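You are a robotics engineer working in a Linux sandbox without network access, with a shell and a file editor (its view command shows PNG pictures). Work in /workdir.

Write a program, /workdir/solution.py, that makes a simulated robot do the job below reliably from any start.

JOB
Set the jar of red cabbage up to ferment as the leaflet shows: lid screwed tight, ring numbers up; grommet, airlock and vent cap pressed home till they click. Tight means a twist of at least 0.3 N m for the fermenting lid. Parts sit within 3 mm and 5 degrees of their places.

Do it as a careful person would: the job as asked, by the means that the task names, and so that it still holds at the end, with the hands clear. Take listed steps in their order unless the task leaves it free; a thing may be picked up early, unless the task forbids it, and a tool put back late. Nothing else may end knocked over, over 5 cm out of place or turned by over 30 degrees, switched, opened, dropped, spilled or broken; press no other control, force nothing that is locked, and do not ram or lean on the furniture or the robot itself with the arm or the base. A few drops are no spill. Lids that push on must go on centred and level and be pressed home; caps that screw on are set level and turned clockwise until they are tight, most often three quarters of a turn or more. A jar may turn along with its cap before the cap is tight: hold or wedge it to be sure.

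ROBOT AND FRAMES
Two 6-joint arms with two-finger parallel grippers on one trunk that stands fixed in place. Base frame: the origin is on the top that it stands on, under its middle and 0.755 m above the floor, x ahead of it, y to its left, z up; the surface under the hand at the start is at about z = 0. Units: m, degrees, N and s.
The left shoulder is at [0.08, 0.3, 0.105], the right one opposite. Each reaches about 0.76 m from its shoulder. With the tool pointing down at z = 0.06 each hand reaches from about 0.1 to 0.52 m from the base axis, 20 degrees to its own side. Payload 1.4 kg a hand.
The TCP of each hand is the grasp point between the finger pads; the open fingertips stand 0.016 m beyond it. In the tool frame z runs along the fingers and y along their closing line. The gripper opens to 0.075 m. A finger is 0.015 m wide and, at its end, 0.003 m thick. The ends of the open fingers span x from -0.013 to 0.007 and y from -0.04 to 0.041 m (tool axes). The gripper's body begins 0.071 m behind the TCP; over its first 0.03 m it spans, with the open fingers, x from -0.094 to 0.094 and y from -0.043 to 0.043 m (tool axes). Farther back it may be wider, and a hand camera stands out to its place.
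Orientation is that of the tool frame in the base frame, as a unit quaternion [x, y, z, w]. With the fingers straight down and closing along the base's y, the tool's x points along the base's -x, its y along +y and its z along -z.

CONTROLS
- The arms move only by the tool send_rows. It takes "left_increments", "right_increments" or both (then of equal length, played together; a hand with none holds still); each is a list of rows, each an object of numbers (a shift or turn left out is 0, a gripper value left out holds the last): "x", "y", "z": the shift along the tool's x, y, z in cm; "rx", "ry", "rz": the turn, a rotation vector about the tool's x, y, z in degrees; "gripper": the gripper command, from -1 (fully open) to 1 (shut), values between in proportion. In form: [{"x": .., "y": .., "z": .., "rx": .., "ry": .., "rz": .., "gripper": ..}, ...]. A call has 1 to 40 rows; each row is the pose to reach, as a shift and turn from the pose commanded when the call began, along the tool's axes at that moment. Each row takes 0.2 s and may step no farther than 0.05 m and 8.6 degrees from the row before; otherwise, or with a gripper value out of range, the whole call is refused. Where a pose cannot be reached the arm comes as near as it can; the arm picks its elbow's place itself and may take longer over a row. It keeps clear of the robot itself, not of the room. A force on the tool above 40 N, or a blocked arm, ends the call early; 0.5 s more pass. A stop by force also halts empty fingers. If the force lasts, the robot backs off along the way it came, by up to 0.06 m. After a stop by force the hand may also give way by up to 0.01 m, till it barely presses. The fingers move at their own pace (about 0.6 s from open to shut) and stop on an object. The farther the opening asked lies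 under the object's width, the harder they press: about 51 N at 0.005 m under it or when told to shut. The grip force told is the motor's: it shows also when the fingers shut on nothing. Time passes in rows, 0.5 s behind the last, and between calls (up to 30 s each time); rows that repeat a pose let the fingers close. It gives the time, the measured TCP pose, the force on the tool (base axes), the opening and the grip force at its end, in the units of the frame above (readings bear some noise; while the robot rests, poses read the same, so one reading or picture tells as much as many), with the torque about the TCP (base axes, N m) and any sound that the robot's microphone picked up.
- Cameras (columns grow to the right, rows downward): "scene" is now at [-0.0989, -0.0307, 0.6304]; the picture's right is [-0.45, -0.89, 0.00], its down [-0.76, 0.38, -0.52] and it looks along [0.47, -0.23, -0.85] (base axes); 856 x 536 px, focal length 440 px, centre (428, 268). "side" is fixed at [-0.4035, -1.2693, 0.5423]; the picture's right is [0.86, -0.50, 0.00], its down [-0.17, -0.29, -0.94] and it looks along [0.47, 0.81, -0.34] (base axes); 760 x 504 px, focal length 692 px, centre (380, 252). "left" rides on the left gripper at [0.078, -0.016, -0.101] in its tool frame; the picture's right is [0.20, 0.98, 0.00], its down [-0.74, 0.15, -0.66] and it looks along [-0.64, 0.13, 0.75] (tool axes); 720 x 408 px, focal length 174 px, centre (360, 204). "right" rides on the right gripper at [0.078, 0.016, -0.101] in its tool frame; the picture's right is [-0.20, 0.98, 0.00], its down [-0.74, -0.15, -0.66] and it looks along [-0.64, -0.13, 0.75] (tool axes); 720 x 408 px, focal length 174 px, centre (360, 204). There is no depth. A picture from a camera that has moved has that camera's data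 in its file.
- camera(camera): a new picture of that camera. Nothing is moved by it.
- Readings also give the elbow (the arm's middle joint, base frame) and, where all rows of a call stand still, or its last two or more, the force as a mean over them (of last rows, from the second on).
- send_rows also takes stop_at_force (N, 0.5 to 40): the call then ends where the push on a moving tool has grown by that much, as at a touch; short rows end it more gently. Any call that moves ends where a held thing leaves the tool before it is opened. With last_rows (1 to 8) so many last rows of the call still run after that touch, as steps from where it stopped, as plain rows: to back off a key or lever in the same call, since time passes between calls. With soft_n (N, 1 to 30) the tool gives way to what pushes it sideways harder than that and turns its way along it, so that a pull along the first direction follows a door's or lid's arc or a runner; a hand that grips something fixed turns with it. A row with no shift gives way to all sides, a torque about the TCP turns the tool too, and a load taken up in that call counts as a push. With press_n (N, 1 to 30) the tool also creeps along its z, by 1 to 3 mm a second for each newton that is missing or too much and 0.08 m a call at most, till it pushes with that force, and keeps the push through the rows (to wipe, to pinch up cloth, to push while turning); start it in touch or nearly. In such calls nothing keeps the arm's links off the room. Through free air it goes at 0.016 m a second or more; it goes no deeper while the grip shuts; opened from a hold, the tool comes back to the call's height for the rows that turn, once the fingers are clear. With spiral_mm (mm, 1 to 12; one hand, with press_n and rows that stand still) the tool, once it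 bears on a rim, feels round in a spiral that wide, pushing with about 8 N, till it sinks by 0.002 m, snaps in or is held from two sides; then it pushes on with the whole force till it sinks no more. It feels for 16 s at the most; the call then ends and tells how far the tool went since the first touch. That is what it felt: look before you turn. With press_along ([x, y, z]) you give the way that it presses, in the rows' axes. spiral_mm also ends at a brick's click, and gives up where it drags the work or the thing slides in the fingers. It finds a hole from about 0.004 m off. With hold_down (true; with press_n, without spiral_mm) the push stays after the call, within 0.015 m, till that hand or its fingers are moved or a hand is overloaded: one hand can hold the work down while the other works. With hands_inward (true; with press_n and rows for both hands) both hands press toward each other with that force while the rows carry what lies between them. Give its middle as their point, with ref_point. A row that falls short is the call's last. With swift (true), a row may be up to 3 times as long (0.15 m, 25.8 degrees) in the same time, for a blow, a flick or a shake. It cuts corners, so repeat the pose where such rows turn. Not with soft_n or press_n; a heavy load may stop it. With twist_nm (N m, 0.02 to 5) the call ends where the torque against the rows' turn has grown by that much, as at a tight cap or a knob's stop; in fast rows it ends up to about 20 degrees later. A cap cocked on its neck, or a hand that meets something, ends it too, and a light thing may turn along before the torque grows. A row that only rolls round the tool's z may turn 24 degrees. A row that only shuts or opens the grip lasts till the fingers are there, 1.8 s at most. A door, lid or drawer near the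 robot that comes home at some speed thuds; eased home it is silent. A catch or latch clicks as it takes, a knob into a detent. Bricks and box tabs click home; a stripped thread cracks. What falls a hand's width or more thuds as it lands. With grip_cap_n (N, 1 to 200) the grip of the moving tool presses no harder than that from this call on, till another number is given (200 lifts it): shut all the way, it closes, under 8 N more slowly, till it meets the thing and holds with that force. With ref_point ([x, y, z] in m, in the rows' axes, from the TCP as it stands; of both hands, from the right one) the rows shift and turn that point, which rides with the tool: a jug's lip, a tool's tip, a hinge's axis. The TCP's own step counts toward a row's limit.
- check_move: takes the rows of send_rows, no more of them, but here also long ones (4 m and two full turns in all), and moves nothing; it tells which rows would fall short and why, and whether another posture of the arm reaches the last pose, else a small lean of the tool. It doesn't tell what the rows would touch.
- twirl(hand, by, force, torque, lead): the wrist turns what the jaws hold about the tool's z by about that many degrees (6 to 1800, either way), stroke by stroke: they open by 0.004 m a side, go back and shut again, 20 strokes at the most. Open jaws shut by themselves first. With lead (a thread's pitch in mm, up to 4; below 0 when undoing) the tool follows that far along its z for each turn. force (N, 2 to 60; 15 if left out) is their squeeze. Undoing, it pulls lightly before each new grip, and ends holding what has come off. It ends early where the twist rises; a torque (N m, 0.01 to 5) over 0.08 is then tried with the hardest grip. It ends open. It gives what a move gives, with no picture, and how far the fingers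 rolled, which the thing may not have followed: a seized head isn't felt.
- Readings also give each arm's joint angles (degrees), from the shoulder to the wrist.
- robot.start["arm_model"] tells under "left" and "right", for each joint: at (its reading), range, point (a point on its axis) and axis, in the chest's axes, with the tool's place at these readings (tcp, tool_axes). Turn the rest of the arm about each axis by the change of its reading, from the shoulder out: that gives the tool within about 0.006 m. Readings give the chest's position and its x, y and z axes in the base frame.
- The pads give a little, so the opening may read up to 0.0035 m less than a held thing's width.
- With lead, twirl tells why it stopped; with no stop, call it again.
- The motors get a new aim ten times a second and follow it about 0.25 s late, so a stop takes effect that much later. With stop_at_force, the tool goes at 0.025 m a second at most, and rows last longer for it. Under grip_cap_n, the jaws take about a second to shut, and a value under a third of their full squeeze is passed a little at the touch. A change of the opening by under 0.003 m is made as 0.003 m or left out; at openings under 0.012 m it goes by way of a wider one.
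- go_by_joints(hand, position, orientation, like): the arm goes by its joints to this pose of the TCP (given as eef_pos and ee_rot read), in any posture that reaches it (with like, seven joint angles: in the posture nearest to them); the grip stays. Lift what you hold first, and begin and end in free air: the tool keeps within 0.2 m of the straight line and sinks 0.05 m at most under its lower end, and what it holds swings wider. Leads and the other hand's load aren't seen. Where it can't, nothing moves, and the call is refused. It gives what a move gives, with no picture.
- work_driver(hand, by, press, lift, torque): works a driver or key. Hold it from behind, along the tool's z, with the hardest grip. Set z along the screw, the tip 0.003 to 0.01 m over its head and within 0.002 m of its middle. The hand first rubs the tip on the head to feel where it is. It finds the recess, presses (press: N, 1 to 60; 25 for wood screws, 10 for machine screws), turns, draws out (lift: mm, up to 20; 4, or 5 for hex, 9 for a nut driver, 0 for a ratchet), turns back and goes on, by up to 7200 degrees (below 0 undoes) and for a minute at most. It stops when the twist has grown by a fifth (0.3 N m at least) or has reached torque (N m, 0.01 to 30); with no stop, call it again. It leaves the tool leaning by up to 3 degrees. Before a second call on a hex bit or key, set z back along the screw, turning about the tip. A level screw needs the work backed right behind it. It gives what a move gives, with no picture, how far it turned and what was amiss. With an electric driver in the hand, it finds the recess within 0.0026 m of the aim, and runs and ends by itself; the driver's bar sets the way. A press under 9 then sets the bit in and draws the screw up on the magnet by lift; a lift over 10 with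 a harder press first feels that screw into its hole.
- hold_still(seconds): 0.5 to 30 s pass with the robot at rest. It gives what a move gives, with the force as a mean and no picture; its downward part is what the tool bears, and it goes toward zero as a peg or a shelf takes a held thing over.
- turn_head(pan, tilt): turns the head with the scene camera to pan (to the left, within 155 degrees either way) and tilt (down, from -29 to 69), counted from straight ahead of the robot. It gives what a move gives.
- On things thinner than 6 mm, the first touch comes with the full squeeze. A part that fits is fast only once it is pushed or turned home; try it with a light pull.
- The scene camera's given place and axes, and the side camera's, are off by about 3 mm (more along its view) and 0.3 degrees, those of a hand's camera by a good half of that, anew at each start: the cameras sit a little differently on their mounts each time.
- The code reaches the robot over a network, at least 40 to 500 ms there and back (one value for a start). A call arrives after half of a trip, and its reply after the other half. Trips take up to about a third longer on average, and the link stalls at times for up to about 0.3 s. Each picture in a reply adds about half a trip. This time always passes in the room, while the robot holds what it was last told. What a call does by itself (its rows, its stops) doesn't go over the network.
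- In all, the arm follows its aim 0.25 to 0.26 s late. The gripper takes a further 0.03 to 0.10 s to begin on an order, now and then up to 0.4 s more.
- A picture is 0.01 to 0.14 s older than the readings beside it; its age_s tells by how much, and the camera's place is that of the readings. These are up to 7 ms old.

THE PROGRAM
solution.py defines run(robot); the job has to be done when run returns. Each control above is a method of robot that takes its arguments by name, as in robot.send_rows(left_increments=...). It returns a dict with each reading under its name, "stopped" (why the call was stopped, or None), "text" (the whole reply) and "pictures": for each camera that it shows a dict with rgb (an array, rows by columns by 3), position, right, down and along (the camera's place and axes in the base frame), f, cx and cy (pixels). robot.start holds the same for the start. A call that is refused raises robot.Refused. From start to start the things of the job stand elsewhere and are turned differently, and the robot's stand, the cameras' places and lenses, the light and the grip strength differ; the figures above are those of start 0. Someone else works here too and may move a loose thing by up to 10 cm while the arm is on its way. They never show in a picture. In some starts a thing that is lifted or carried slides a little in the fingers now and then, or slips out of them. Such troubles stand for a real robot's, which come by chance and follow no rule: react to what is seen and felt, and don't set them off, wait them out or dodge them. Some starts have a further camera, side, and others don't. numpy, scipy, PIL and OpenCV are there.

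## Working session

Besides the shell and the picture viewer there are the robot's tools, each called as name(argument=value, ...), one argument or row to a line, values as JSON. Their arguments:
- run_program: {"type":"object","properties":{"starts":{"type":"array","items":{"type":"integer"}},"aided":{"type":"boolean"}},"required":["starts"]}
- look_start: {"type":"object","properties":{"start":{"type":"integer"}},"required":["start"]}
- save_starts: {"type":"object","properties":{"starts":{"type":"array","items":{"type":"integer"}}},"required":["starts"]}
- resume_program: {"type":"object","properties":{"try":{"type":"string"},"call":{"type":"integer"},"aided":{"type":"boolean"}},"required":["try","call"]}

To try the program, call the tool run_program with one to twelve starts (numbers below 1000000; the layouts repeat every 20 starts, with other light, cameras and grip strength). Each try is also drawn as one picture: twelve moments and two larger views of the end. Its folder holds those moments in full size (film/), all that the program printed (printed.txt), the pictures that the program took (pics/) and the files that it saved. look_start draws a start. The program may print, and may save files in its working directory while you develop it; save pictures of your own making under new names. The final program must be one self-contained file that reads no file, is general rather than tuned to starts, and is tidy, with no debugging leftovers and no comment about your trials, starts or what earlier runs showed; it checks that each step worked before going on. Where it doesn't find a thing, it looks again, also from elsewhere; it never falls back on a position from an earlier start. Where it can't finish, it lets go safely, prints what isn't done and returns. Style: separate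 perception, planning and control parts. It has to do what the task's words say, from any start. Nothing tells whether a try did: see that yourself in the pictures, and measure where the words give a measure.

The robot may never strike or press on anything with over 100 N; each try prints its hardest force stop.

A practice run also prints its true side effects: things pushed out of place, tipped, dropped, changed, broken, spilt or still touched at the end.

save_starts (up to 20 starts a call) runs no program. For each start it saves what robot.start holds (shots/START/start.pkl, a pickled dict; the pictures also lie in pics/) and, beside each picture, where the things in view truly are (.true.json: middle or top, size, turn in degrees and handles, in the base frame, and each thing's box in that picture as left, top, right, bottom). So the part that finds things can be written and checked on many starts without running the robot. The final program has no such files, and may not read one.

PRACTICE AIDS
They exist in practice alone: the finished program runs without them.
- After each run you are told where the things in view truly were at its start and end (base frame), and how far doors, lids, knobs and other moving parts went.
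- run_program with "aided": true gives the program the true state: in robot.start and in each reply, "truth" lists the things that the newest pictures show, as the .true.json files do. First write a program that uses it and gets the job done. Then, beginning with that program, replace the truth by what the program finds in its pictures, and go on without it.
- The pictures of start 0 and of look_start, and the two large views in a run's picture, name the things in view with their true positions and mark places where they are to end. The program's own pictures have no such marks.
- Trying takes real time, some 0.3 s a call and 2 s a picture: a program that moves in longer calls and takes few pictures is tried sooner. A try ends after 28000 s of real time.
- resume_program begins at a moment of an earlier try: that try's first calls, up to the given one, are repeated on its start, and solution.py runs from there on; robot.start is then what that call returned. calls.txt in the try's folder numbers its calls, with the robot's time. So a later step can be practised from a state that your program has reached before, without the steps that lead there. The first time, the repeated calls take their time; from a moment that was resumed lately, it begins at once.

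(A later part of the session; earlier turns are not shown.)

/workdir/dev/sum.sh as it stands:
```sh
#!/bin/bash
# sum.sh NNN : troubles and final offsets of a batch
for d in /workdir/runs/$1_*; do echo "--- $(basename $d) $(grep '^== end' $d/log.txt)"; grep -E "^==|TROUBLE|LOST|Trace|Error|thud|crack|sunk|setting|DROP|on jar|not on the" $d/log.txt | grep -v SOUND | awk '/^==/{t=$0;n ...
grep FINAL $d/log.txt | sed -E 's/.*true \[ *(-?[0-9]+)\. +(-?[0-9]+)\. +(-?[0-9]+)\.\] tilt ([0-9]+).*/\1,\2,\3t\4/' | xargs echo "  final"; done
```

run_program(
  starts=[140,141,142,143,144,145,146,147,148,149,150,151],
  aided=true,
)

```text
start 140: the program ran to its end; ended at 741 s after 417 calls; force stops 0; side effects: none; picture: runs/039_start140/film.png
truly, at the start (base frame, m): press plate middle [0.163, 0.039, 0.029], turned 141.0 degrees; stoneware weight middle [0.359, -0.071, 0.028], turned 69.0 degrees; day counter ring middle [0.288, -0.486, 0.015], turned 140.0 degrees; airlock float middle [0.201, -0.357, 0.026], turned -103.0 degrees; fermenting lid middle [0.305, 0.135, 0.037], turned -39.0 degrees; grommet middle [0.221, -0.143, 0.021], turned 6.0 degrees; airlock middle [0.246, -0.627, 0.016], turned -76.0 degrees; vent cap middle [0.426, -0.2, 0.015], turned -26.0 degrees; jar of red cabbage middle [0.3, -0.17, 0.075], turned -90.0 degrees; fermenting board middle [0.3, -0.17, 0.019], turned -90.0 degrees; candlestick middle [0.648, 0.203, 0.07], turned -88.0 degrees; dinner candle middle [0.647, 0.204, 0.238], turned 97.0 degrees; candlestick middle [0.685, 0.363, 0.07], turned -95.0 degrees; dinner candle middle [0.684, 0.365, 0.238], turned 89.0 degrees; leaflet middle [0.665, -0.1, 0.133], turned -90.0 degrees; serving turntable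 middle [0.58, -0.618, 0.022], turned to -0.0 degrees (shut 0.0, open 360.0)
truly, at the end (base frame, m): press plate middle [0.297, -0.171, 0.113], turned 51.0 degrees; stoneware weight middle [0.298, -0.171, 0.111], turned 94.0 degrees; day counter ring middle [0.299, -0.17, 0.164], turned -121.0 degrees; airlock float middle [0.299, -0.169, 0.212], turned 10.0 degrees; fermenting lid middle [0.3, -0.17, 0.146], turned 160.0 degrees; grommet middle [0.3, -0.17, 0.171], turned 28.0 degrees; airlock middle [0.3, -0.17, 0.203], turned -9.0 degrees; vent cap middle [0.3, -0.17, 0.239], turned -12.0 degrees; jar of red cabbage middle [0.3, -0.17, 0.075], turned -95.0 degrees; fermenting board middle [0.3, -0.17, 0.019], turned -90.0 degrees; serving turntable middle [0.58, -0.618, 0.022], turned to -0.0 degrees (shut 0.0, open 360.0); dinner candle middle [0.684, 0.365, 0.238], turned 89.0 degrees
truly, parts that move: serving turntable turns from 0 (shut) to 360 (open) degrees: -0 at the start, -0 to -0 on the way, -0 at the end

start 141: the program ran to its end; ended at 734 s after 434 calls; force stops 0; side effects: none; picture: runs/039_start141/film.png
truly, at the start (base frame, m): press plate middle [0.199, 0.048, 0.033], turned -81.0 degrees; stoneware weight middle [0.404, 0.101, 0.028], turned 124.0 degrees; day counter ring middle [0.297, -0.27, 0.017], turned 18.0 degrees; airlock float middle [0.201, -0.288, 0.026], turned 96.0 degrees; fermenting lid middle [0.232, 0.204, 0.037], turned 37.0 degrees; grommet middle [0.286, -0.198, 0.021], turned -130.0 degrees; airlock middle [0.4, -0.219, 0.028], turned -162.0 degrees; vent cap middle [0.214, -0.349, 0.018], turned 71.0 degrees; jar of red cabbage middle [0.3, -0.07, 0.075], turned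 -90.0 degrees; fermenting board middle [0.3, -0.07, 0.019], turned -90.0 degrees; candlestick middle [0.693, 0.319, 0.07], turned -79.0 degrees; dinner candle middle [0.693, 0.32, 0.238], turned 105.0 degrees; candlestick middle [0.678, 0.48, 0.07], turned -92.0 degrees; dinner candle middle [0.678, 0.482, 0.238], turned 93.0 degrees; leaflet middle [0.665, 0.0, 0.133], turned -90.0 degrees; serving turntable middle [0.644, -0.636, 0.022], turned to -0.0 degrees (shut 0.0, open 360.0)
truly, at the end (base frame, m): press plate middle [0.299, -0.071, 0.113], turned -111.0 degrees; stoneware weight middle [0.298, -0.071, 0.111], turned 96.0 degrees; day counter ring middle [0.301, -0.07, 0.164], turned 47.0 degrees; airlock float middle [0.3, -0.07, 0.212], turned 113.0 degrees; fermenting lid middle [0.3, -0.07, 0.146], turned -114.0 degrees; grommet middle [0.3, -0.07, 0.171], turned -98.0 degrees; airlock middle [0.3, -0.07, 0.203], turned -179.0 degrees; vent cap middle [0.3, -0.07, 0.239], turned -173.0 degrees; jar of red cabbage middle [0.3, -0.07, 0.075], turned -92.0 degrees; fermenting board middle [0.3, -0.07, 0.019], turned -90.0 degrees; dinner candle middle [0.678, 0.482, 0.238], turned 93.0 degrees
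truly, parts that move: serving turntable turns from 0 (shut) to 360 (open) degrees: -0 at the start, -0 to -0 on the way, -0 at the end

start 142: the program ran to its end; ended at 840 s after 460 calls; force stops 0; side effects: none; picture: runs/039_start142/film.png
truly, at the start (base frame, m): press plate middle [0.443, 0.018, 0.028], turned -7.0 degrees; stoneware weight middle [0.402, 0.161, 0.028], turned -66.0 degrees; day counter ring middle [0.382, -0.223, 0.017], turned 83.0 degrees; airlock float middle [0.181, -0.026, 0.026], turned -6.0 degrees; fermenting lid middle [0.221, 0.323, 0.037], turned -179.0 degrees; grommet middle [0.256, -0.263, 0.021], turned 170.0 degrees; airlock middle [0.285, -0.187, 0.028], turned -110.0 degrees; vent cap middle [0.26, -0.058, 0.018], turned -128.0 degrees; serving turntable middle [0.614, -0.414, 0.022], turned to -0.0 degrees (shut 0.0, open 360.0); jar of red cabbage middle [0.3, 0.03, 0.075], turned -90.0 degrees; candlestick middle [0.667, 0.4, 0.07], turned -90.0 degrees; fermenting board middle [0.3, 0.03, 0.019], turned -90.0 degrees; dinner candle middle [0.667, 0.402, 0.238], turned 94.0 degrees; salt shaker middle [0.605, -0.523, 0.06], turned -82.0 degrees; leaflet middle [0.665, 0.1, 0.133], turned -90.0 degrees; pepper shaker middle [0.656, -0.515, 0.06], turned -82.0 degrees
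truly, at the end (base frame, m): press plate middle [0.3, 0.03, 0.113], turned -2.0 degrees; stoneware weight middle [0.3, 0.029, 0.111], turned -95.0 degrees; day counter ring middle [0.3, 0.03, 0.164], turned 128.0 degrees; airlock float middle [0.3, 0.03, 0.212], turned -17.0 degrees; fermenting lid middle [0.3, 0.03, 0.146], turned -61.0 degrees; grommet middle [0.3, 0.03, 0.171], turned -90.0 degrees; airlock middle [0.3, 0.03, 0.203], turned -107.0 degrees; vent cap middle [0.3, 0.03, 0.239], turned -145.0 degrees; salt shaker middle [0.605, -0.523, 0.06], turned -82.0 degrees; serving turntable middle [0.614, -0.414, 0.022], turned to -0.0 degrees (shut 0.0, open 360.0); jar of red cabbage middle [0.3, 0.03, 0.075], turned -95.0 degrees; dinner candle middle [0.667, 0.402, 0.238], turned 94.0 degrees; fermenting board middle [0.3, 0.03, 0.019], turned -90.0 degrees; pepper shaker middle [0.656, -0.515, 0.06], turned -82.0 degrees
truly, parts that move: serving turntable turns from 0 (shut) to 360 (open) degrees: -0 at the start, -0 to -0 on the way, -0 at the end

start 143: the program ran to its end; ended at 843 s after 456 calls; force stops 0; side effects: none; picture: runs/039_start143/film.png
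truly, at the start (base frame, m): press plate middle [0.278, 0.068, 0.033], turned -64.0 degrees; stoneware weight middle [0.401, 0.103, 0.028], turned -86.0 degrees; day counter ring middle [0.184, -0.242, 0.017], turned -108.0 degrees; airlock float middle [0.324, -0.245, 0.026], turned -108.0 degrees; fermenting lid middle [0.199, 0.187, 0.037], turned -85.0 degrees; grommet middle [0.315, -0.173, 0.021], turned -90.0 degrees; airlock middle [0.413, -0.305, 0.028], turned -59.0 degrees; vent cap middle [0.346, -0.32, 0.018], turned 99.0 degrees; jar of red cabbage middle [0.3, -0.07, 0.075], turned -90.0 degrees; candlestick middle [0.645, 0.319, 0.07], turned -73.0 degrees; dinner candle middle [0.645, 0.32, 0.238], turned 111.0 degrees; fermenting board middle [0.3, -0.07, 0.019], turned -90.0 degrees; candlestick middle [0.649, 0.474, 0.07], turned -83.0 degrees; dinner candle middle [0.649, 0.475, 0.238], turned 101.0 degrees; leaflet middle [0.665, 0.0, 0.133], turned -90.0 degrees
truly, at the end (base frame, m): press plate middle [0.3, -0.07, 0.113], turned -59.0 degrees; stoneware weight middle [0.3, -0.069, 0.111], turned -113.0 degrees; day counter ring middle [0.301, -0.07, 0.165], turned 17.0 degrees; airlock float middle [0.3, -0.07, 0.212], turned -78.0 degrees; fermenting lid middle [0.3, -0.07, 0.146], turned 137.0 degrees; grommet middle [0.3, -0.07, 0.171], turned -157.0 degrees; airlock middle [0.3, -0.07, 0.203], turned -89.0 degrees; vent cap middle [0.3, -0.07, 0.239], turned 147.0 degrees; jar of red cabbage middle [0.3, -0.07, 0.075], turned -92.0 degrees; fermenting board middle [0.3, -0.07, 0.019], turned -90.0 degrees; dinner candle middle [0.649, 0.475, 0.238], turned 101.0 degrees; dinner candle middle [0.645, 0.32, 0.238], turned 111.0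 degrees; candlestick middle [0.649, 0.474, 0.07], turned -83.0 degrees; candlestick middle [0.645, 0.319, 0.07], turned -73.0 degrees
truly, parts that move: serving turntable turns from 0 (shut) to 360 (open) degrees: -0 at the start, -0 to -0 on the way, -0 at the end

start 144: the program ran to its end; ended at 801 s after 448 calls; force stops 0; side effects: none; picture: runs/039_start144/film.png
truly, at the start (base frame, m): press plate middle [0.249, 0.131, 0.033], turned -105.0 degrees; stoneware weight middle [0.449, 0.099, 0.022], turned 23.0 degrees; day counter ring middle [0.309, -0.301, 0.012], turned 92.0 degrees; airlock float middle [0.401, -0.055, 0.026], turned 75.0 degrees; fermenting lid middle [0.256, 0.261, 0.037], turned -11.0 degrees; grommet middle [0.209, -0.225, 0.021], turned 174.0 degrees; airlock middle [0.415, 0.006, 0.028], turned 134.0 degrees; vent cap middle [0.354, -0.194, 0.018], turned 120.0 degrees; salt shaker middle [0.566, -0.511, 0.06], turned -123.0 degrees; jar of red cabbage middle [0.3, 0.03, 0.075], turned -90.0 degrees; serving turntable middle [0.645, -0.435, 0.022], turned to -0.0 degrees (shut 0.0, open 360.0); fermenting board middle [0.3, 0.03, 0.019], turned -90.0 degrees; candlestick middle [0.677, 0.407, 0.07], turned -111.0 degrees; dinner candle middle [0.677, 0.408, 0.238], turned 74.0 degrees; leaflet middle [0.665, 0.1, 0.133], turned -90.0 degrees; pepper shaker middle [0.609, -0.539, 0.06], turned -123.0 degrees
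truly, at the end (base frame, m): press plate middle [0.3, 0.03, 0.113], turned -103.0 degrees; stoneware weight middle [0.3, 0.03, 0.111], turned -9.0 degrees; day counter ring middle [0.3, 0.03, 0.164], turned -124.0 degrees; airlock float middle [0.3, 0.029, 0.212], turned 85.0 degrees; fermenting lid middle [0.3, 0.03, 0.146], turned 142.0 degrees; grommet middle [0.3, 0.03, 0.171], turned -153.0 degrees; airlock middle [0.3, 0.03, 0.203], turned -119.0 degrees; vent cap middle [0.3, 0.03, 0.24], turned 145.0 degrees; salt shaker middle [0.566, -0.511, 0.06], turned -123.0 degrees; pepper shaker middle [0.609, -0.539, 0.06], turned -123.0 degrees; jar of red cabbage middle [0.3, 0.03, 0.075], turned -94.0 degrees; dinner candle middle [0.677, 0.408, 0.238], turned 74.0 degrees; fermenting board middle [0.3, 0.03, 0.019], turned -90.0 degrees; serving turntable middle [0.645, -0.435, 0.022], turned to -0.0 degrees (shut 0.0, open 360.0)
truly, parts that move: serving turntable turns from 0 (shut) to 360 (open) degrees: -0 at the start, -0 to -0 on the way, -0 at the end

start 145: the program ran to its end; ended at 949 s after 504 calls; force stops 0; side effects: none; picture: runs/039_start145/film.png
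truly, at the start (base frame, m): press plate middle [0.196, 0.001, 0.033], turned -179.0 degrees; stoneware weight middle [0.386, 0.029, 0.028], turned -73.0 degrees; day counter ring middle [0.394, -0.088, 0.017], turned 97.0 degrees; airlock float middle [0.436, -0.2, 0.014], turned 12.0 degrees; fermenting lid middle [0.255, 0.192, 0.037], turned -103.0 degrees; grommet middle [0.161, -0.135, 0.009], turned -174.0 degrees; airlock middle [0.327, -0.25, 0.028], turned 39.0 degrees; vent cap middle [0.266, -0.298, 0.018], turned 178.0 degrees; jar of red cabbage middle [0.3, -0.07, 0.075], turned -90.0 degrees; fermenting board middle [0.3, -0.07, 0.019], turned -90.0 degrees; candlestick middle [0.675, 0.345, 0.07], turned -96.0 degrees; dinner candle middle [0.675, 0.346, 0.238], turned 88.0 degrees; candlestick middle [0.691, 0.472, 0.07], turned -82.0 degrees; dinner candle middle [0.69, 0.474, 0.238], turned 102.0 degrees; leaflet middle [0.665, 0.0, 0.133], turned -90.0 degrees; serving turntable middle [0.653, -0.59, 0.022], turned to -0.0 degrees (shut 0.0, open 360.0)
truly, at the end (base frame, m): press plate middle [0.3, -0.069, 0.113], turned 174.0 degrees; stoneware weight middle [0.301, -0.069, 0.111], turned -59.0 degrees; day counter ring middle [0.301, -0.07, 0.164], turned 37.0 degrees; airlock float middle [0.301, -0.07, 0.212], turned 49.0 degrees; fermenting lid middle [0.3, -0.07, 0.146], turned 106.0 degrees; grommet middle [0.3, -0.07, 0.171], turned -135.0 degrees; airlock middle [0.3, -0.07, 0.203], turned -69.0 degrees; vent cap middle [0.3, -0.07, 0.239], turned -91.0 degrees; jar of red cabbage middle [0.3, -0.07, 0.075], turned -94.0 degrees; fermenting board middle [0.3, -0.07, 0.019], turned -90.0 degrees; dinner candle middle [0.675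, 0.346, 0.238], turned 88.0 degrees; dinner candle middle [0.69, 0.474, 0.238], turned 102.0 degrees
truly, parts that move: serving turntable turns from 0 (shut) to 360 (open) degrees: -0 at the start, -0 to -0 on the way, -0 at the end

start 146: the program ran to its end; ended at 830 s after 426 calls; force stops 0; side effects: none; picture: runs/039_start146/film.png
truly, at the start (base frame, m): press plate middle [0.133, 0.166, 0.033], turned 6.0 degrees; stoneware weight middle [0.39, 0.106, 0.023], turned 62.0 degrees; day counter ring middle [0.159, -0.265, 0.017], turned -23.0 degrees; airlock float middle [0.225, -0.231, 0.026], turned 130.0 degrees; fermenting lid middle [0.263, 0.305, 0.034], turned 54.0 degrees; grommet middle [0.384, -0.107, 0.011], turned 106.0 degrees; airlock middle [0.253, -0.124, 0.028], turned 120.0 degrees; vent cap middle [0.323, -0.283, 0.018], turned -134.0 degrees; candlestick middle [0.617, 0.379, 0.07], turned -106.0 degrees; jar of red cabbage middle [0.25, -0.02, 0.075], turned -90.0 degrees; leaflet middle [0.615, 0.05, 0.133], turned -90.0 degrees; fermenting board middle [0.25, -0.02, 0.019], turned -90.0 degrees; dinner candle middle [0.629, 0.52, 0.238], turned 81.0 degrees; candlestick middle [0.629, 0.519, 0.07], turned -103.0 degrees; serving turntable middle [0.585, -0.609, 0.022], turned to -0.0 degrees (shut 0.0, open 360.0)
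truly, at the end (base frame, m): press plate middle [0.249, -0.019, 0.113], turned -33.0 degrees; stoneware weight middle [0.249, -0.019, 0.111], turned 8.0 degrees; day counter ring middle [0.25, -0.02, 0.164], turned 78.0 degrees; airlock float middle [0.251, -0.02, 0.212], turned 121.0 degrees; fermenting lid middle [0.25, -0.02, 0.146], turned 173.0 degrees; grommet middle [0.25, -0.02, 0.171], turned 109.0 degrees; airlock middle [0.25, -0.02, 0.203], turned -116.0 degrees; vent cap middle [0.25, -0.02, 0.239], turned -89.0 degrees; dinner candle middle [0.617, 0.38, 0.238], turned 78.0 degrees; dinner candle middle [0.629, 0.52, 0.238], turned 81.0 degrees; candlestick middle [0.617, 0.379, 0.07], turned -106.0 degrees; jar of red cabbage middle [0.25, -0.02, 0.075], turned -95.0 degrees; serving turntable middle [0.585, -0.609, 0.022], turned to -0.0 degrees (shut 0.0, open 360.0); candlestick middle [0.629, 0.519, 0.07], turned -103.0 degrees; fermenting board middle [0.25, -0.02, 0.019], turned -90.0 degrees
truly, parts that move: serving turntable turns from 0 (shut) to 360 (open) degrees: -0 at the start, -0 to -0 on the way, -0 at the end

start 147: the program ran to its end; ended at 821 s after 514 calls; force stops 0; side effects: none; picture: runs/039_start147/film.png
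truly, at the start (base frame, m): press plate middle [0.245, 0.065, 0.033], turned -90.0 degrees; stoneware weight middle [0.429, -0.016, 0.025], turned -123.0 degrees; day counter ring middle [0.171, -0.194, 0.014], turned 113.0 degrees; airlock float middle [0.312, -0.266, 0.026], turned -111.0 degrees; fermenting lid middle [0.233, 0.179, 0.037], turned -66.0 degrees; grommet middle [0.186, -0.127, 0.021], turned 5.0 degrees; airlock middle [0.483, -0.216, 0.016], turned -20.0 degrees; vent cap middle [0.395, -0.104, 0.018], turned -15.0 degrees; jar of red cabbage middle [0.3, -0.07, 0.075], turned -90.0 degrees; dinner candle middle [0.649, 0.305, 0.238], turned 66.0 degrees; candlestick middle [0.649, 0.304, 0.07], turned -118.0 degrees; fermenting board middle [0.3, -0.07, 0.019], turned -90.0 degrees; serving turntable middle [0.65, -0.512, 0.022], turned to -0.0 degrees (shut 0.0, open 360.0); dinner candle middle [0.7, 0.489, 0.238], turned 98.0 degrees; candlestick middle [0.701, 0.488, 0.07], turned -86.0 degrees; leaflet middle [0.665, 0.0, 0.133], turned -90.0 degrees
truly, at the end (base frame, m): press plate middle [0.299, -0.069, 0.113], turned -102.0 degrees; stoneware weight middle [0.299, -0.069, 0.111], turned -144.0 degrees; day counter ring middle [0.301, -0.07, 0.164], turned 66.0 degrees; airlock float middle [0.302, -0.072, 0.212], turned -75.0 degrees; fermenting lid middle [0.3, -0.07, 0.146], turned 136.0 degrees; grommet middle [0.3, -0.07, 0.171], turned 18.0 degrees; airlock middle [0.3, -0.07, 0.203], turned 22.0 degrees; vent cap middle [0.3, -0.07, 0.239], turned -86.0 degrees; jar of red cabbage middle [0.3, -0.07, 0.075], turned -95.0 degrees; fermenting board middle [0.3, -0.07, 0.019], turned -90.0 degrees; dinner candle middle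 [0.649, 0.305, 0.238], turned 66.0 degrees; candlestick middle [0.649, 0.304, 0.07], turned -118.0 degrees; serving turntable middle [0.65, -0.512, 0.022], turned to -0.0 degrees (shut 0.0, open 360.0)
truly, parts that move: serving turntable turns from 0 (shut) to 360 (open) degrees: -0 at the start, -0 to -0 on the way, -0 at the end

start 148: the program ran to its end; ended at 783 s after 498 calls; force stops 0; side effects: none; picture: runs/039_start148/film.png
truly, at the start (base frame, m): press plate middle [0.172, 0.162, 0.031], turned -137.0 degrees; stoneware weight middle [0.436, 0.004, 0.024], turned 69.0 degrees; day counter ring middle [0.304, -0.181, 0.017], turned 87.0 degrees; airlock float middle [0.236, -0.297, 0.026], turned -118.0 degrees; fermenting lid middle [0.295, 0.222, 0.037], turned -167.0 degrees; grommet middle [0.38, -0.135, 0.021], turned -121.0 degrees; airlock middle [0.254, 0.03, 0.028], turned 161.0 degrees; vent cap middle [0.381, -0.368, 0.018], turned 59.0 degrees; jar of red cabbage middle [0.3, -0.07, 0.075], turned -90.0 degrees; fermenting board middle [0.3, -0.07, 0.019], turned -90.0 degrees; candlestick middle [0.691, 0.287, 0.07], turned -75.0 degrees; dinner candle middle [0.69, 0.288, 0.238], turned 110.0 degrees; candlestick middle [0.663, 0.463, 0.07], turned -95.0 degrees; dinner candle middle [0.663, 0.464, 0.238], turned 90.0 degrees; leaflet middle [0.665, 0.0, 0.133], turned -90.0 degrees; serving turntable middle [0.662, -0.591, 0.022], turned to -0.0 degrees (shut 0.0, open 360.0)
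truly, at the end (base frame, m): press plate middle [0.299, -0.069, 0.113], turned 130.0 degrees; stoneware weight middle [0.299, -0.069, 0.111], turned 95.0 degrees; day counter ring middle [0.3, -0.07, 0.164], turned 125.0 degrees; airlock float middle [0.301, -0.07, 0.212], turned -87.0 degrees; fermenting lid middle [0.3, -0.07, 0.146], turned 17.0 degrees; grommet middle [0.3, -0.07, 0.171], turned 153.0 degrees; airlock middle [0.3, -0.07, 0.203], turned -90.0 degrees; vent cap middle [0.3, -0.07, 0.24], turned 136.0 degrees; jar of red cabbage middle [0.3, -0.07, 0.075], turned -92.0 degrees; fermenting board middle [0.3, -0.07, 0.019], turned -90.0 degrees; dinner candle middle [0.663, 0.464, 0.238], turned 90.0 degrees; candlestick middle [0.663, 0.463, 0.07], turned -95.0 degrees
truly, parts that move: serving turntable turns from 0 (shut) to 360 (open) degrees: -0 at the start, -0 to -0 on the way, -0 at the end

start 149: the program ran to its end; ended at 636 s after 414 calls; force stops 0; side effects: none; picture: runs/039_start149/film.png
truly, at the start (base frame, m): press plate middle [0.203, 0.06, 0.033], turned 171.0 degrees; stoneware weight middle [0.445, 0.172, 0.022], turned 83.0 degrees; day counter ring middle [0.246, -0.184, 0.017], turned -170.0 degrees; airlock float middle [0.23, -0.282, 0.026], turned -123.0 degrees; fermenting lid middle [0.281, 0.192, 0.037], turned 143.0 degrees; grommet middle [0.211, -0.076, 0.021], turned -19.0 degrees; airlock middle [0.096, -0.05, 0.016], turned 134.0 degrees; vent cap middle [0.389, -0.085, 0.018], turned -31.0 degrees; candlestick middle [0.63, 0.388, 0.07], turned -96.0 degrees; dinner candle middle [0.63, 0.389, 0.238], turned 88.0 degrees; jar of red cabbage middle [0.3, -0.02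, 0.075], turned -90.0 degrees; fermenting board middle [0.3, -0.02, 0.019], turned -90.0 degrees; leaflet middle [0.665, 0.05, 0.133], turned -90.0 degrees; serving turntable middle [0.625, -0.556, 0.022], turned to -0.0 degrees (shut 0.0, open 360.0); candlestick middle [0.682, 0.529, 0.07], turned -88.0 degrees; dinner candle middle [0.682, 0.531, 0.238], turned 96.0 degrees
truly, at the end (base frame, m): press plate middle [0.301, -0.019, 0.113], turned 161.0 degrees; stoneware weight middle [0.301, -0.019, 0.111], turned 26.0 degrees; day counter ring middle [0.3, -0.02, 0.164], turned -179.0 degrees; airlock float middle [0.301, -0.02, 0.212], turned -101.0 degrees; fermenting lid middle [0.3, -0.02, 0.146], turned -11.0 degrees; grommet middle [0.301, -0.019, 0.171], turned -21.0 degrees; airlock middle [0.301, -0.019, 0.203], turned -19.0 degrees; vent cap middle [0.301, -0.019, 0.239], turned -82.0 degrees; dinner candle middle [0.63, 0.389, 0.238], turned 88.0 degrees; candlestick middle [0.63, 0.388, 0.07], turned -96.0 degrees; jar of red cabbage middle [0.3, -0.02, 0.075], turned -93.0 degrees; fermenting board middle [0.3, -0.02, 0.019], turned -90.0 degrees; serving turntable middle [0.625, -0.556, 0.022], turned to -0.0 degrees (shut 0.0, open 360.0)
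truly, parts that move: serving turntable turns from 0 (shut) to 360 (open) degrees: -0 at the start, -0 to -0 on the way, -0 at the end

start 150: the program ran to its end; ended at 898 s after 495 calls; force stops 0; side effects: none; picture: runs/039_start150/film.png
truly, at the start (base frame, m): press plate middle [0.215, 0.167, 0.033], turned 46.0 degrees; stoneware weight middle [0.428, 0.217, 0.026], turned -177.0 degrees; day counter ring middle [0.414, -0.074, 0.017], turned 103.0 degrees; airlock float middle [0.358, -0.249, 0.026], turned 73.0 degrees; fermenting lid middle [0.257, 0.359, 0.033], turned 33.0 degrees; grommet middle [0.367, -0.193, 0.021], turned 6.0 degrees; airlock middle [0.203, 0.011, 0.028], turned -158.0 degrees; vent cap middle [0.258, -0.227, 0.018], turned 131.0 degrees; jar of red cabbage middle [0.3, 0.03, 0.075], turned -90.0 degrees; fermenting board middle [0.3, 0.03, 0.019], turned -90.0 degrees; serving turntable middle [0.642, -0.452, 0.022], turned to -0.0 degrees (shut 0.0, open 360.0); leaflet middle [0.665, 0.1, 0.133], turned -90.0 degrees; candlestick middle [0.674, 0.447, 0.07], turned -92.0 degrees; dinner candle middle [0.673, 0.449, 0.238], turned 93.0 degrees; salt shaker middle [0.635, -0.562, 0.06], turned -80.0 degrees; pepper shaker middle [0.686, -0.553, 0.06], turned -80.0 degrees
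truly, at the end (base frame, m): press plate middle [0.301, 0.03, 0.113], turned 76.0 degrees; stoneware weight middle [0.302, 0.03, 0.111], turned 129.0 degrees; day counter ring middle [0.3, 0.03, 0.164], turned 133.0 degrees; airlock float middle [0.301, 0.03, 0.212], turned 109.0 degrees; fermenting lid middle [0.3, 0.03, 0.146], turned 159.0 degrees; grommet middle [0.3, 0.03, 0.171], turned 13.0 degrees; airlock middle [0.3, 0.03, 0.203], turned 142.0 degrees; vent cap middle [0.301, 0.03, 0.24], turned 144.0 degrees; jar of red cabbage middle [0.3, 0.03, 0.075], turned -94.0 degrees; fermenting board middle [0.3, 0.03, 0.019], turned -90.0 degrees; dinner candle middle [0.673, 0.449, 0.238], turned 93.0 degrees; serving turntable middle [0.642, -0.452, 0.022], turned to -0.0 degrees (shut 0.0, open 360.0); salt shaker middle [0.635, -0.562, 0.06], turned -80.0 degrees
truly, parts that move: serving turntable turns from 0 (shut) to 360 (open) degrees: -0 at the start, -0 to -0 on the way, -0 at the end

start 151: the program ran to its end; ended at 788 s after 476 calls; force stops 0; side effects: none; picture: runs/039_start151/film.png
truly, at the start (base frame, m): press plate middle [0.15, 0.141, 0.033], turned -177.0 degrees; stoneware weight middle [0.385, 0.067, 0.024], turned 161.0 degrees; day counter ring middle [0.376, -0.2, 0.015], turned 75.0 degrees; airlock float middle [0.148, -0.365, 0.026], turned -86.0 degrees; fermenting lid middle [0.25, 0.175, 0.037], turned -90.0 degrees; grommet middle [0.306, -0.242, 0.021], turned -66.0 degrees; airlock middle [0.329, -0.474, 0.016], turned 117.0 degrees; vent cap middle [0.387, -0.324, 0.012], turned -20.0 degrees; candlestick middle [0.596, 0.314, 0.07], turned -115.0 degrees; dinner candle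 middle [0.597, 0.315, 0.238], turned 70.0 degrees; jar of red cabbage middle [0.25, -0.07, 0.075], turned -90.0 degrees; fermenting board middle [0.25, -0.07, 0.019], turned -90.0 degrees; candlestick middle [0.647, 0.462, 0.07], turned -95.0 degrees; dinner candle middle [0.647, 0.464, 0.238], turned 89.0 degrees; leaflet middle [0.615, 0.0, 0.133], turned -90.0 degrees; serving turntable middle [0.602, -0.625, 0.022], turned to -0.0 degrees (shut 0.0, open 360.0)
truly, at the end (base frame, m): press plate middle [0.249, -0.069, 0.113], turned 149.0 degrees; stoneware weight middle [0.249, -0.07, 0.111], turned 120.0 degrees; day counter ring middle [0.251, -0.07, 0.165], turned 105.0 degrees; airlock float middle [0.251, -0.069, 0.212], turned 171.0 degrees; fermenting lid middle [0.25, -0.07, 0.146], turned 133.0 degrees; grommet middle [0.25, -0.07, 0.171], turned -54.0 degrees; airlock middle [0.25, -0.07, 0.203], turned -104.0 degrees; vent cap middle [0.25, -0.07, 0.239], turned 31.0 degrees; dinner candle middle [0.597, 0.315, 0.238], turned 70.0 degrees; jar of red cabbage middle [0.25, -0.07, 0.075], turned -94.0 degrees; fermenting board middle [0.25, -0.07, 0.019], turned -90.0 degrees; candlestick middle [0.596, 0.314, 0.07], turned -115.0 degrees; dinner candle middle [0.647, 0.464, 0.238], turned 89.0 degrees; candlestick middle [0.647, 0.462, 0.07], turned -95.0 degrees; serving turntable middle [0.602, -0.625, 0.022], turned to -0.0 degrees (shut 0.0, open 360.0)
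truly, parts that move: serving turntable turns from 0 (shut) to 360 (open) degrees: -0 at the start, -0 to -0 on the way, -0 at the end
```

```bash
cd /workdir && dev/sum.sh 039 160; grep -h "ended\|sunk float" runs/039_start140/log.txt runs/039_start147/log.txt
```

```text
--- 039_start140 == end t=741 cpu 81 calls 417
 [== airlock float t=556 resume at 310 cpu 64]
    sunk float 0.097 [-0.8   0.8   0.75]
  final -3,-1,113t0 -2,-1,111t0 0,0,146t0 -1,0,164t0 0,0,171t0 0,0,203t0 -1,1,212t0 0,0,239t0
--- 039_start141 == end t=734 cpu 77 calls 434
 [== airlock float t=563 resume at 344 cpu 57]
    sunk float 0.098 [-0.4 -0.4  0. ]
  final -1,-1,113t0 -2,-1,111t0 0,0,146t0 1,0,164t0 0,0,171t0 0,0,203t0 0,0,212t0 0,0,239t0
--- 039_start142 == end t=840 cpu 78 calls 460
 [== airlock float t=669 resume at 366 cpu 59]
    sunk float 0.056 [ 0.4 -0.4  0. ]
  final 0,0,113t0 0,-1,111t0 0,0,146t0 0,0,164t0 0,0,171t0 0,0,203t0 0,0,212t0 0,0,239t0
--- 039_start143 == end t=842 cpu 97 calls 456
 [== day counter ring t=372 resume at 205 cpu 47]
  setting down at [-60. 140.  17.] [ 0. -0.  1.] cost 5.97711414775048
 [== airlock float t=672 resume at 359 cpu 81]
    sunk float 0.088 [-0.  -0.8  0. ]
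  final 0,0,113t0 0,1,111t0 0,0,146t0 1,0,165t0 0,0,171t0 0,0,203t0 0,0,212t0 0,0,239t0
--- 039_start144 == end t=801 cpu 103 calls 448
 [== airlock t=478 resume at 282 cpu 53]
  setting down at [-60. 140.  27.] [0.87 0.5  0.  ] cost 4.537422394410518
 [== airlock float t=644 resume at 350 cpu 86]
    sunk float 0.048 [ 0.4 -1.2  0. ]
  final 0,0,113t0 0,0,111t0 0,0,146t0 0,0,164t0 0,0,171t0 0,0,203t0 0,-1,212t0 0,0,240t0
--- 039_start145 == end t=949 cpu 113 calls 504
 [== stoneware weight t=118 resume at 55 cpu 31]
TROUBLE stopped in row 8 (left hand): the held thing left the tool true [ 84. 101.  28.] tilt 0 
  LOST stoneware weight
  not on the jar
 [== day counter ring t=450 resume at 242 cpu 55]
  setting down at [-40. 200.  17.] [-0. -0.  1.] cost 5.250554502605962
 [== airlock float t=770 resume at 406 cpu 95]
    sunk float 0.045 [ 0.4 -0.   0. ]
  final 0,1,113t0 1,1,111t0 0,0,146t0 1,0,164t0 0,0,171t0 0,0,203t0 1,0,212t0 0,0,239t0
--- 039_start146 == end t=830 cpu 82 calls 426
 [== airlock float t=652 resume at 334 cpu 65]
    sunk float 0.076 [ 0.8  -0.    0.75]
  final -1,1,113t0 -1,1,111t0 0,0,146t0 0,0,164t0 0,0,171t0 0,0,203t0 1,0,212t0 0,0,239t0
--- 039_start147 == end t=821 cpu 102 calls 514
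 [== day counter ring t=331 resume at 225 cpu 46]
TROUBLE right hand out of reach, approached as far as the arm can true [-129. -124.   14.] tilt 21 
TROUBLE right hand out of reach, approached as far as the arm can true [-129. -124.   14.] tilt 21 
  setting down at [ -70. -130.   17.] [0. 0. 1.] cost 5.862426983715961
 [== airlock float t=647 resume at 393 cpu 80]
    sunk float 0.068 [ 1.6 -1.6  0. ]
  final -1,1,113t0 -1,1,111t0 0,0,146t0 1,0,164t0 0,0,171t0 0,0,203t0 2,-2,212t0 0,0,239t0
--- 039_start148 == end t=782 cpu 91 calls 498
 [== stoneware weight t=100 resume at 53 cpu 23]
TROUBLE stopped in row 7 (left hand): the held thing left the tool true [140.  73.  23.] tilt 14 
  LOST stoneware weight
  not on the jar
 [== airlock float t=623 resume at 396 cpu 70]
    sunk float 0.093 [ 0.8  -0.4   0.75]
  final -1,1,113t0 -1,1,111t0 0,0,146t0 0,0,164t0 0,0,171t0 0,0,203t0 1,0,212t0 0,0,240t0
--- 039_start149 == end t=636 cpu 76 calls 414
 [== airlock float t=485 resume at 323 cpu 58]
    sunk float 0.090 [ 0.4 -0.4  0. ]
  final 1,1,113t0 1,1,111t0 0,0,146t0 0,0,164t0 1,1,171t0 1,1,203t0 1,0,212t0 1,1,239t0
--- 039_start150 == end t=897 cpu 112 calls 495
 [== grommet t=432 resume at 264 cpu 48]
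TROUBLE stopped in row 8 (right hand): the held thing left the tool true [  67. -222.   21.] tilt 0 
  LOST grommet
  not on the jar
 [== airlock t=619 resume at 356 cpu 67]
  setting down at [-40. 200.  27.] [0.5  0.87 0.  ] cost 3.632125154506399
 [== airlock float t=767 resume at 420 cpu 96]
    sunk float 0.060 [ 0.4 -0.4  0. ]
  final 1,0,113t0 2,0,111t0 0,0,146t0 0,0,164t0 0,0,171t0 0,0,203t0 1,0,212t0 1,0,240t0
--- 039_start151 == end t=788 cpu 89 calls 476
 [== airlock float t=516 resume at 322 cpu 54]
  setting down at [  10. -190.   26.] [0. 0. 1.] cost 4.344249629235781
    sunk float 0.050 [-0.    0.4   0.75]
  final -1,1,113t0 -1,0,111t0 0,0,146t0 1,0,165t0 0,0,171t0 0,0,203t0 1,1,212t0 0,0,239t0
  ended [0.31 0.37 0.33] tilt 0.1 fast True
  ended [ 0.39 -0.57 -0.01] tilt 0.4 fast True
  ended [ 0.14  0.34 -0.09] tilt 0.7 fast True
  ended [ 0.03 -0.01  0.91] tilt 0.7 fast True
  ended [ 0.3   0.18 -0.15] tilt 2.3 fast True
  ended [ 0.96  0.63 -0.01] tilt 2.2 fast True
    sunk float 0.097 [-0.8   0.8   0.75]
  ended [-0.8   0.8   0.75] tilt 0.0 fast True
  ended [-0.26  0.32  0.78] tilt 1.0 fast True
  ended [ 0.7  -0.    0.24] tilt 0.1 fast True
  ended [-0.61  0.45  0.04] tilt 0.2 fast True
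  ended [0.53 1.69 0.04] tilt 0.7 fast True
  ended [ 0.69 -0.03  0.98] tilt 0.2 fast True
  ended [-0.54  0.11 -0.45] tilt 1.7 fast True
  ended [-0.93 -0.16  0.3 ] tilt 0.4 fast True
    sunk float 0.068 [ 1.6 -1.6  0. ]
  ended [ 1.6 -1.6  0. ] tilt 0.0 fast True
  ended [-0.48 -0.02  0.85] tilt 1.2 fast True
```

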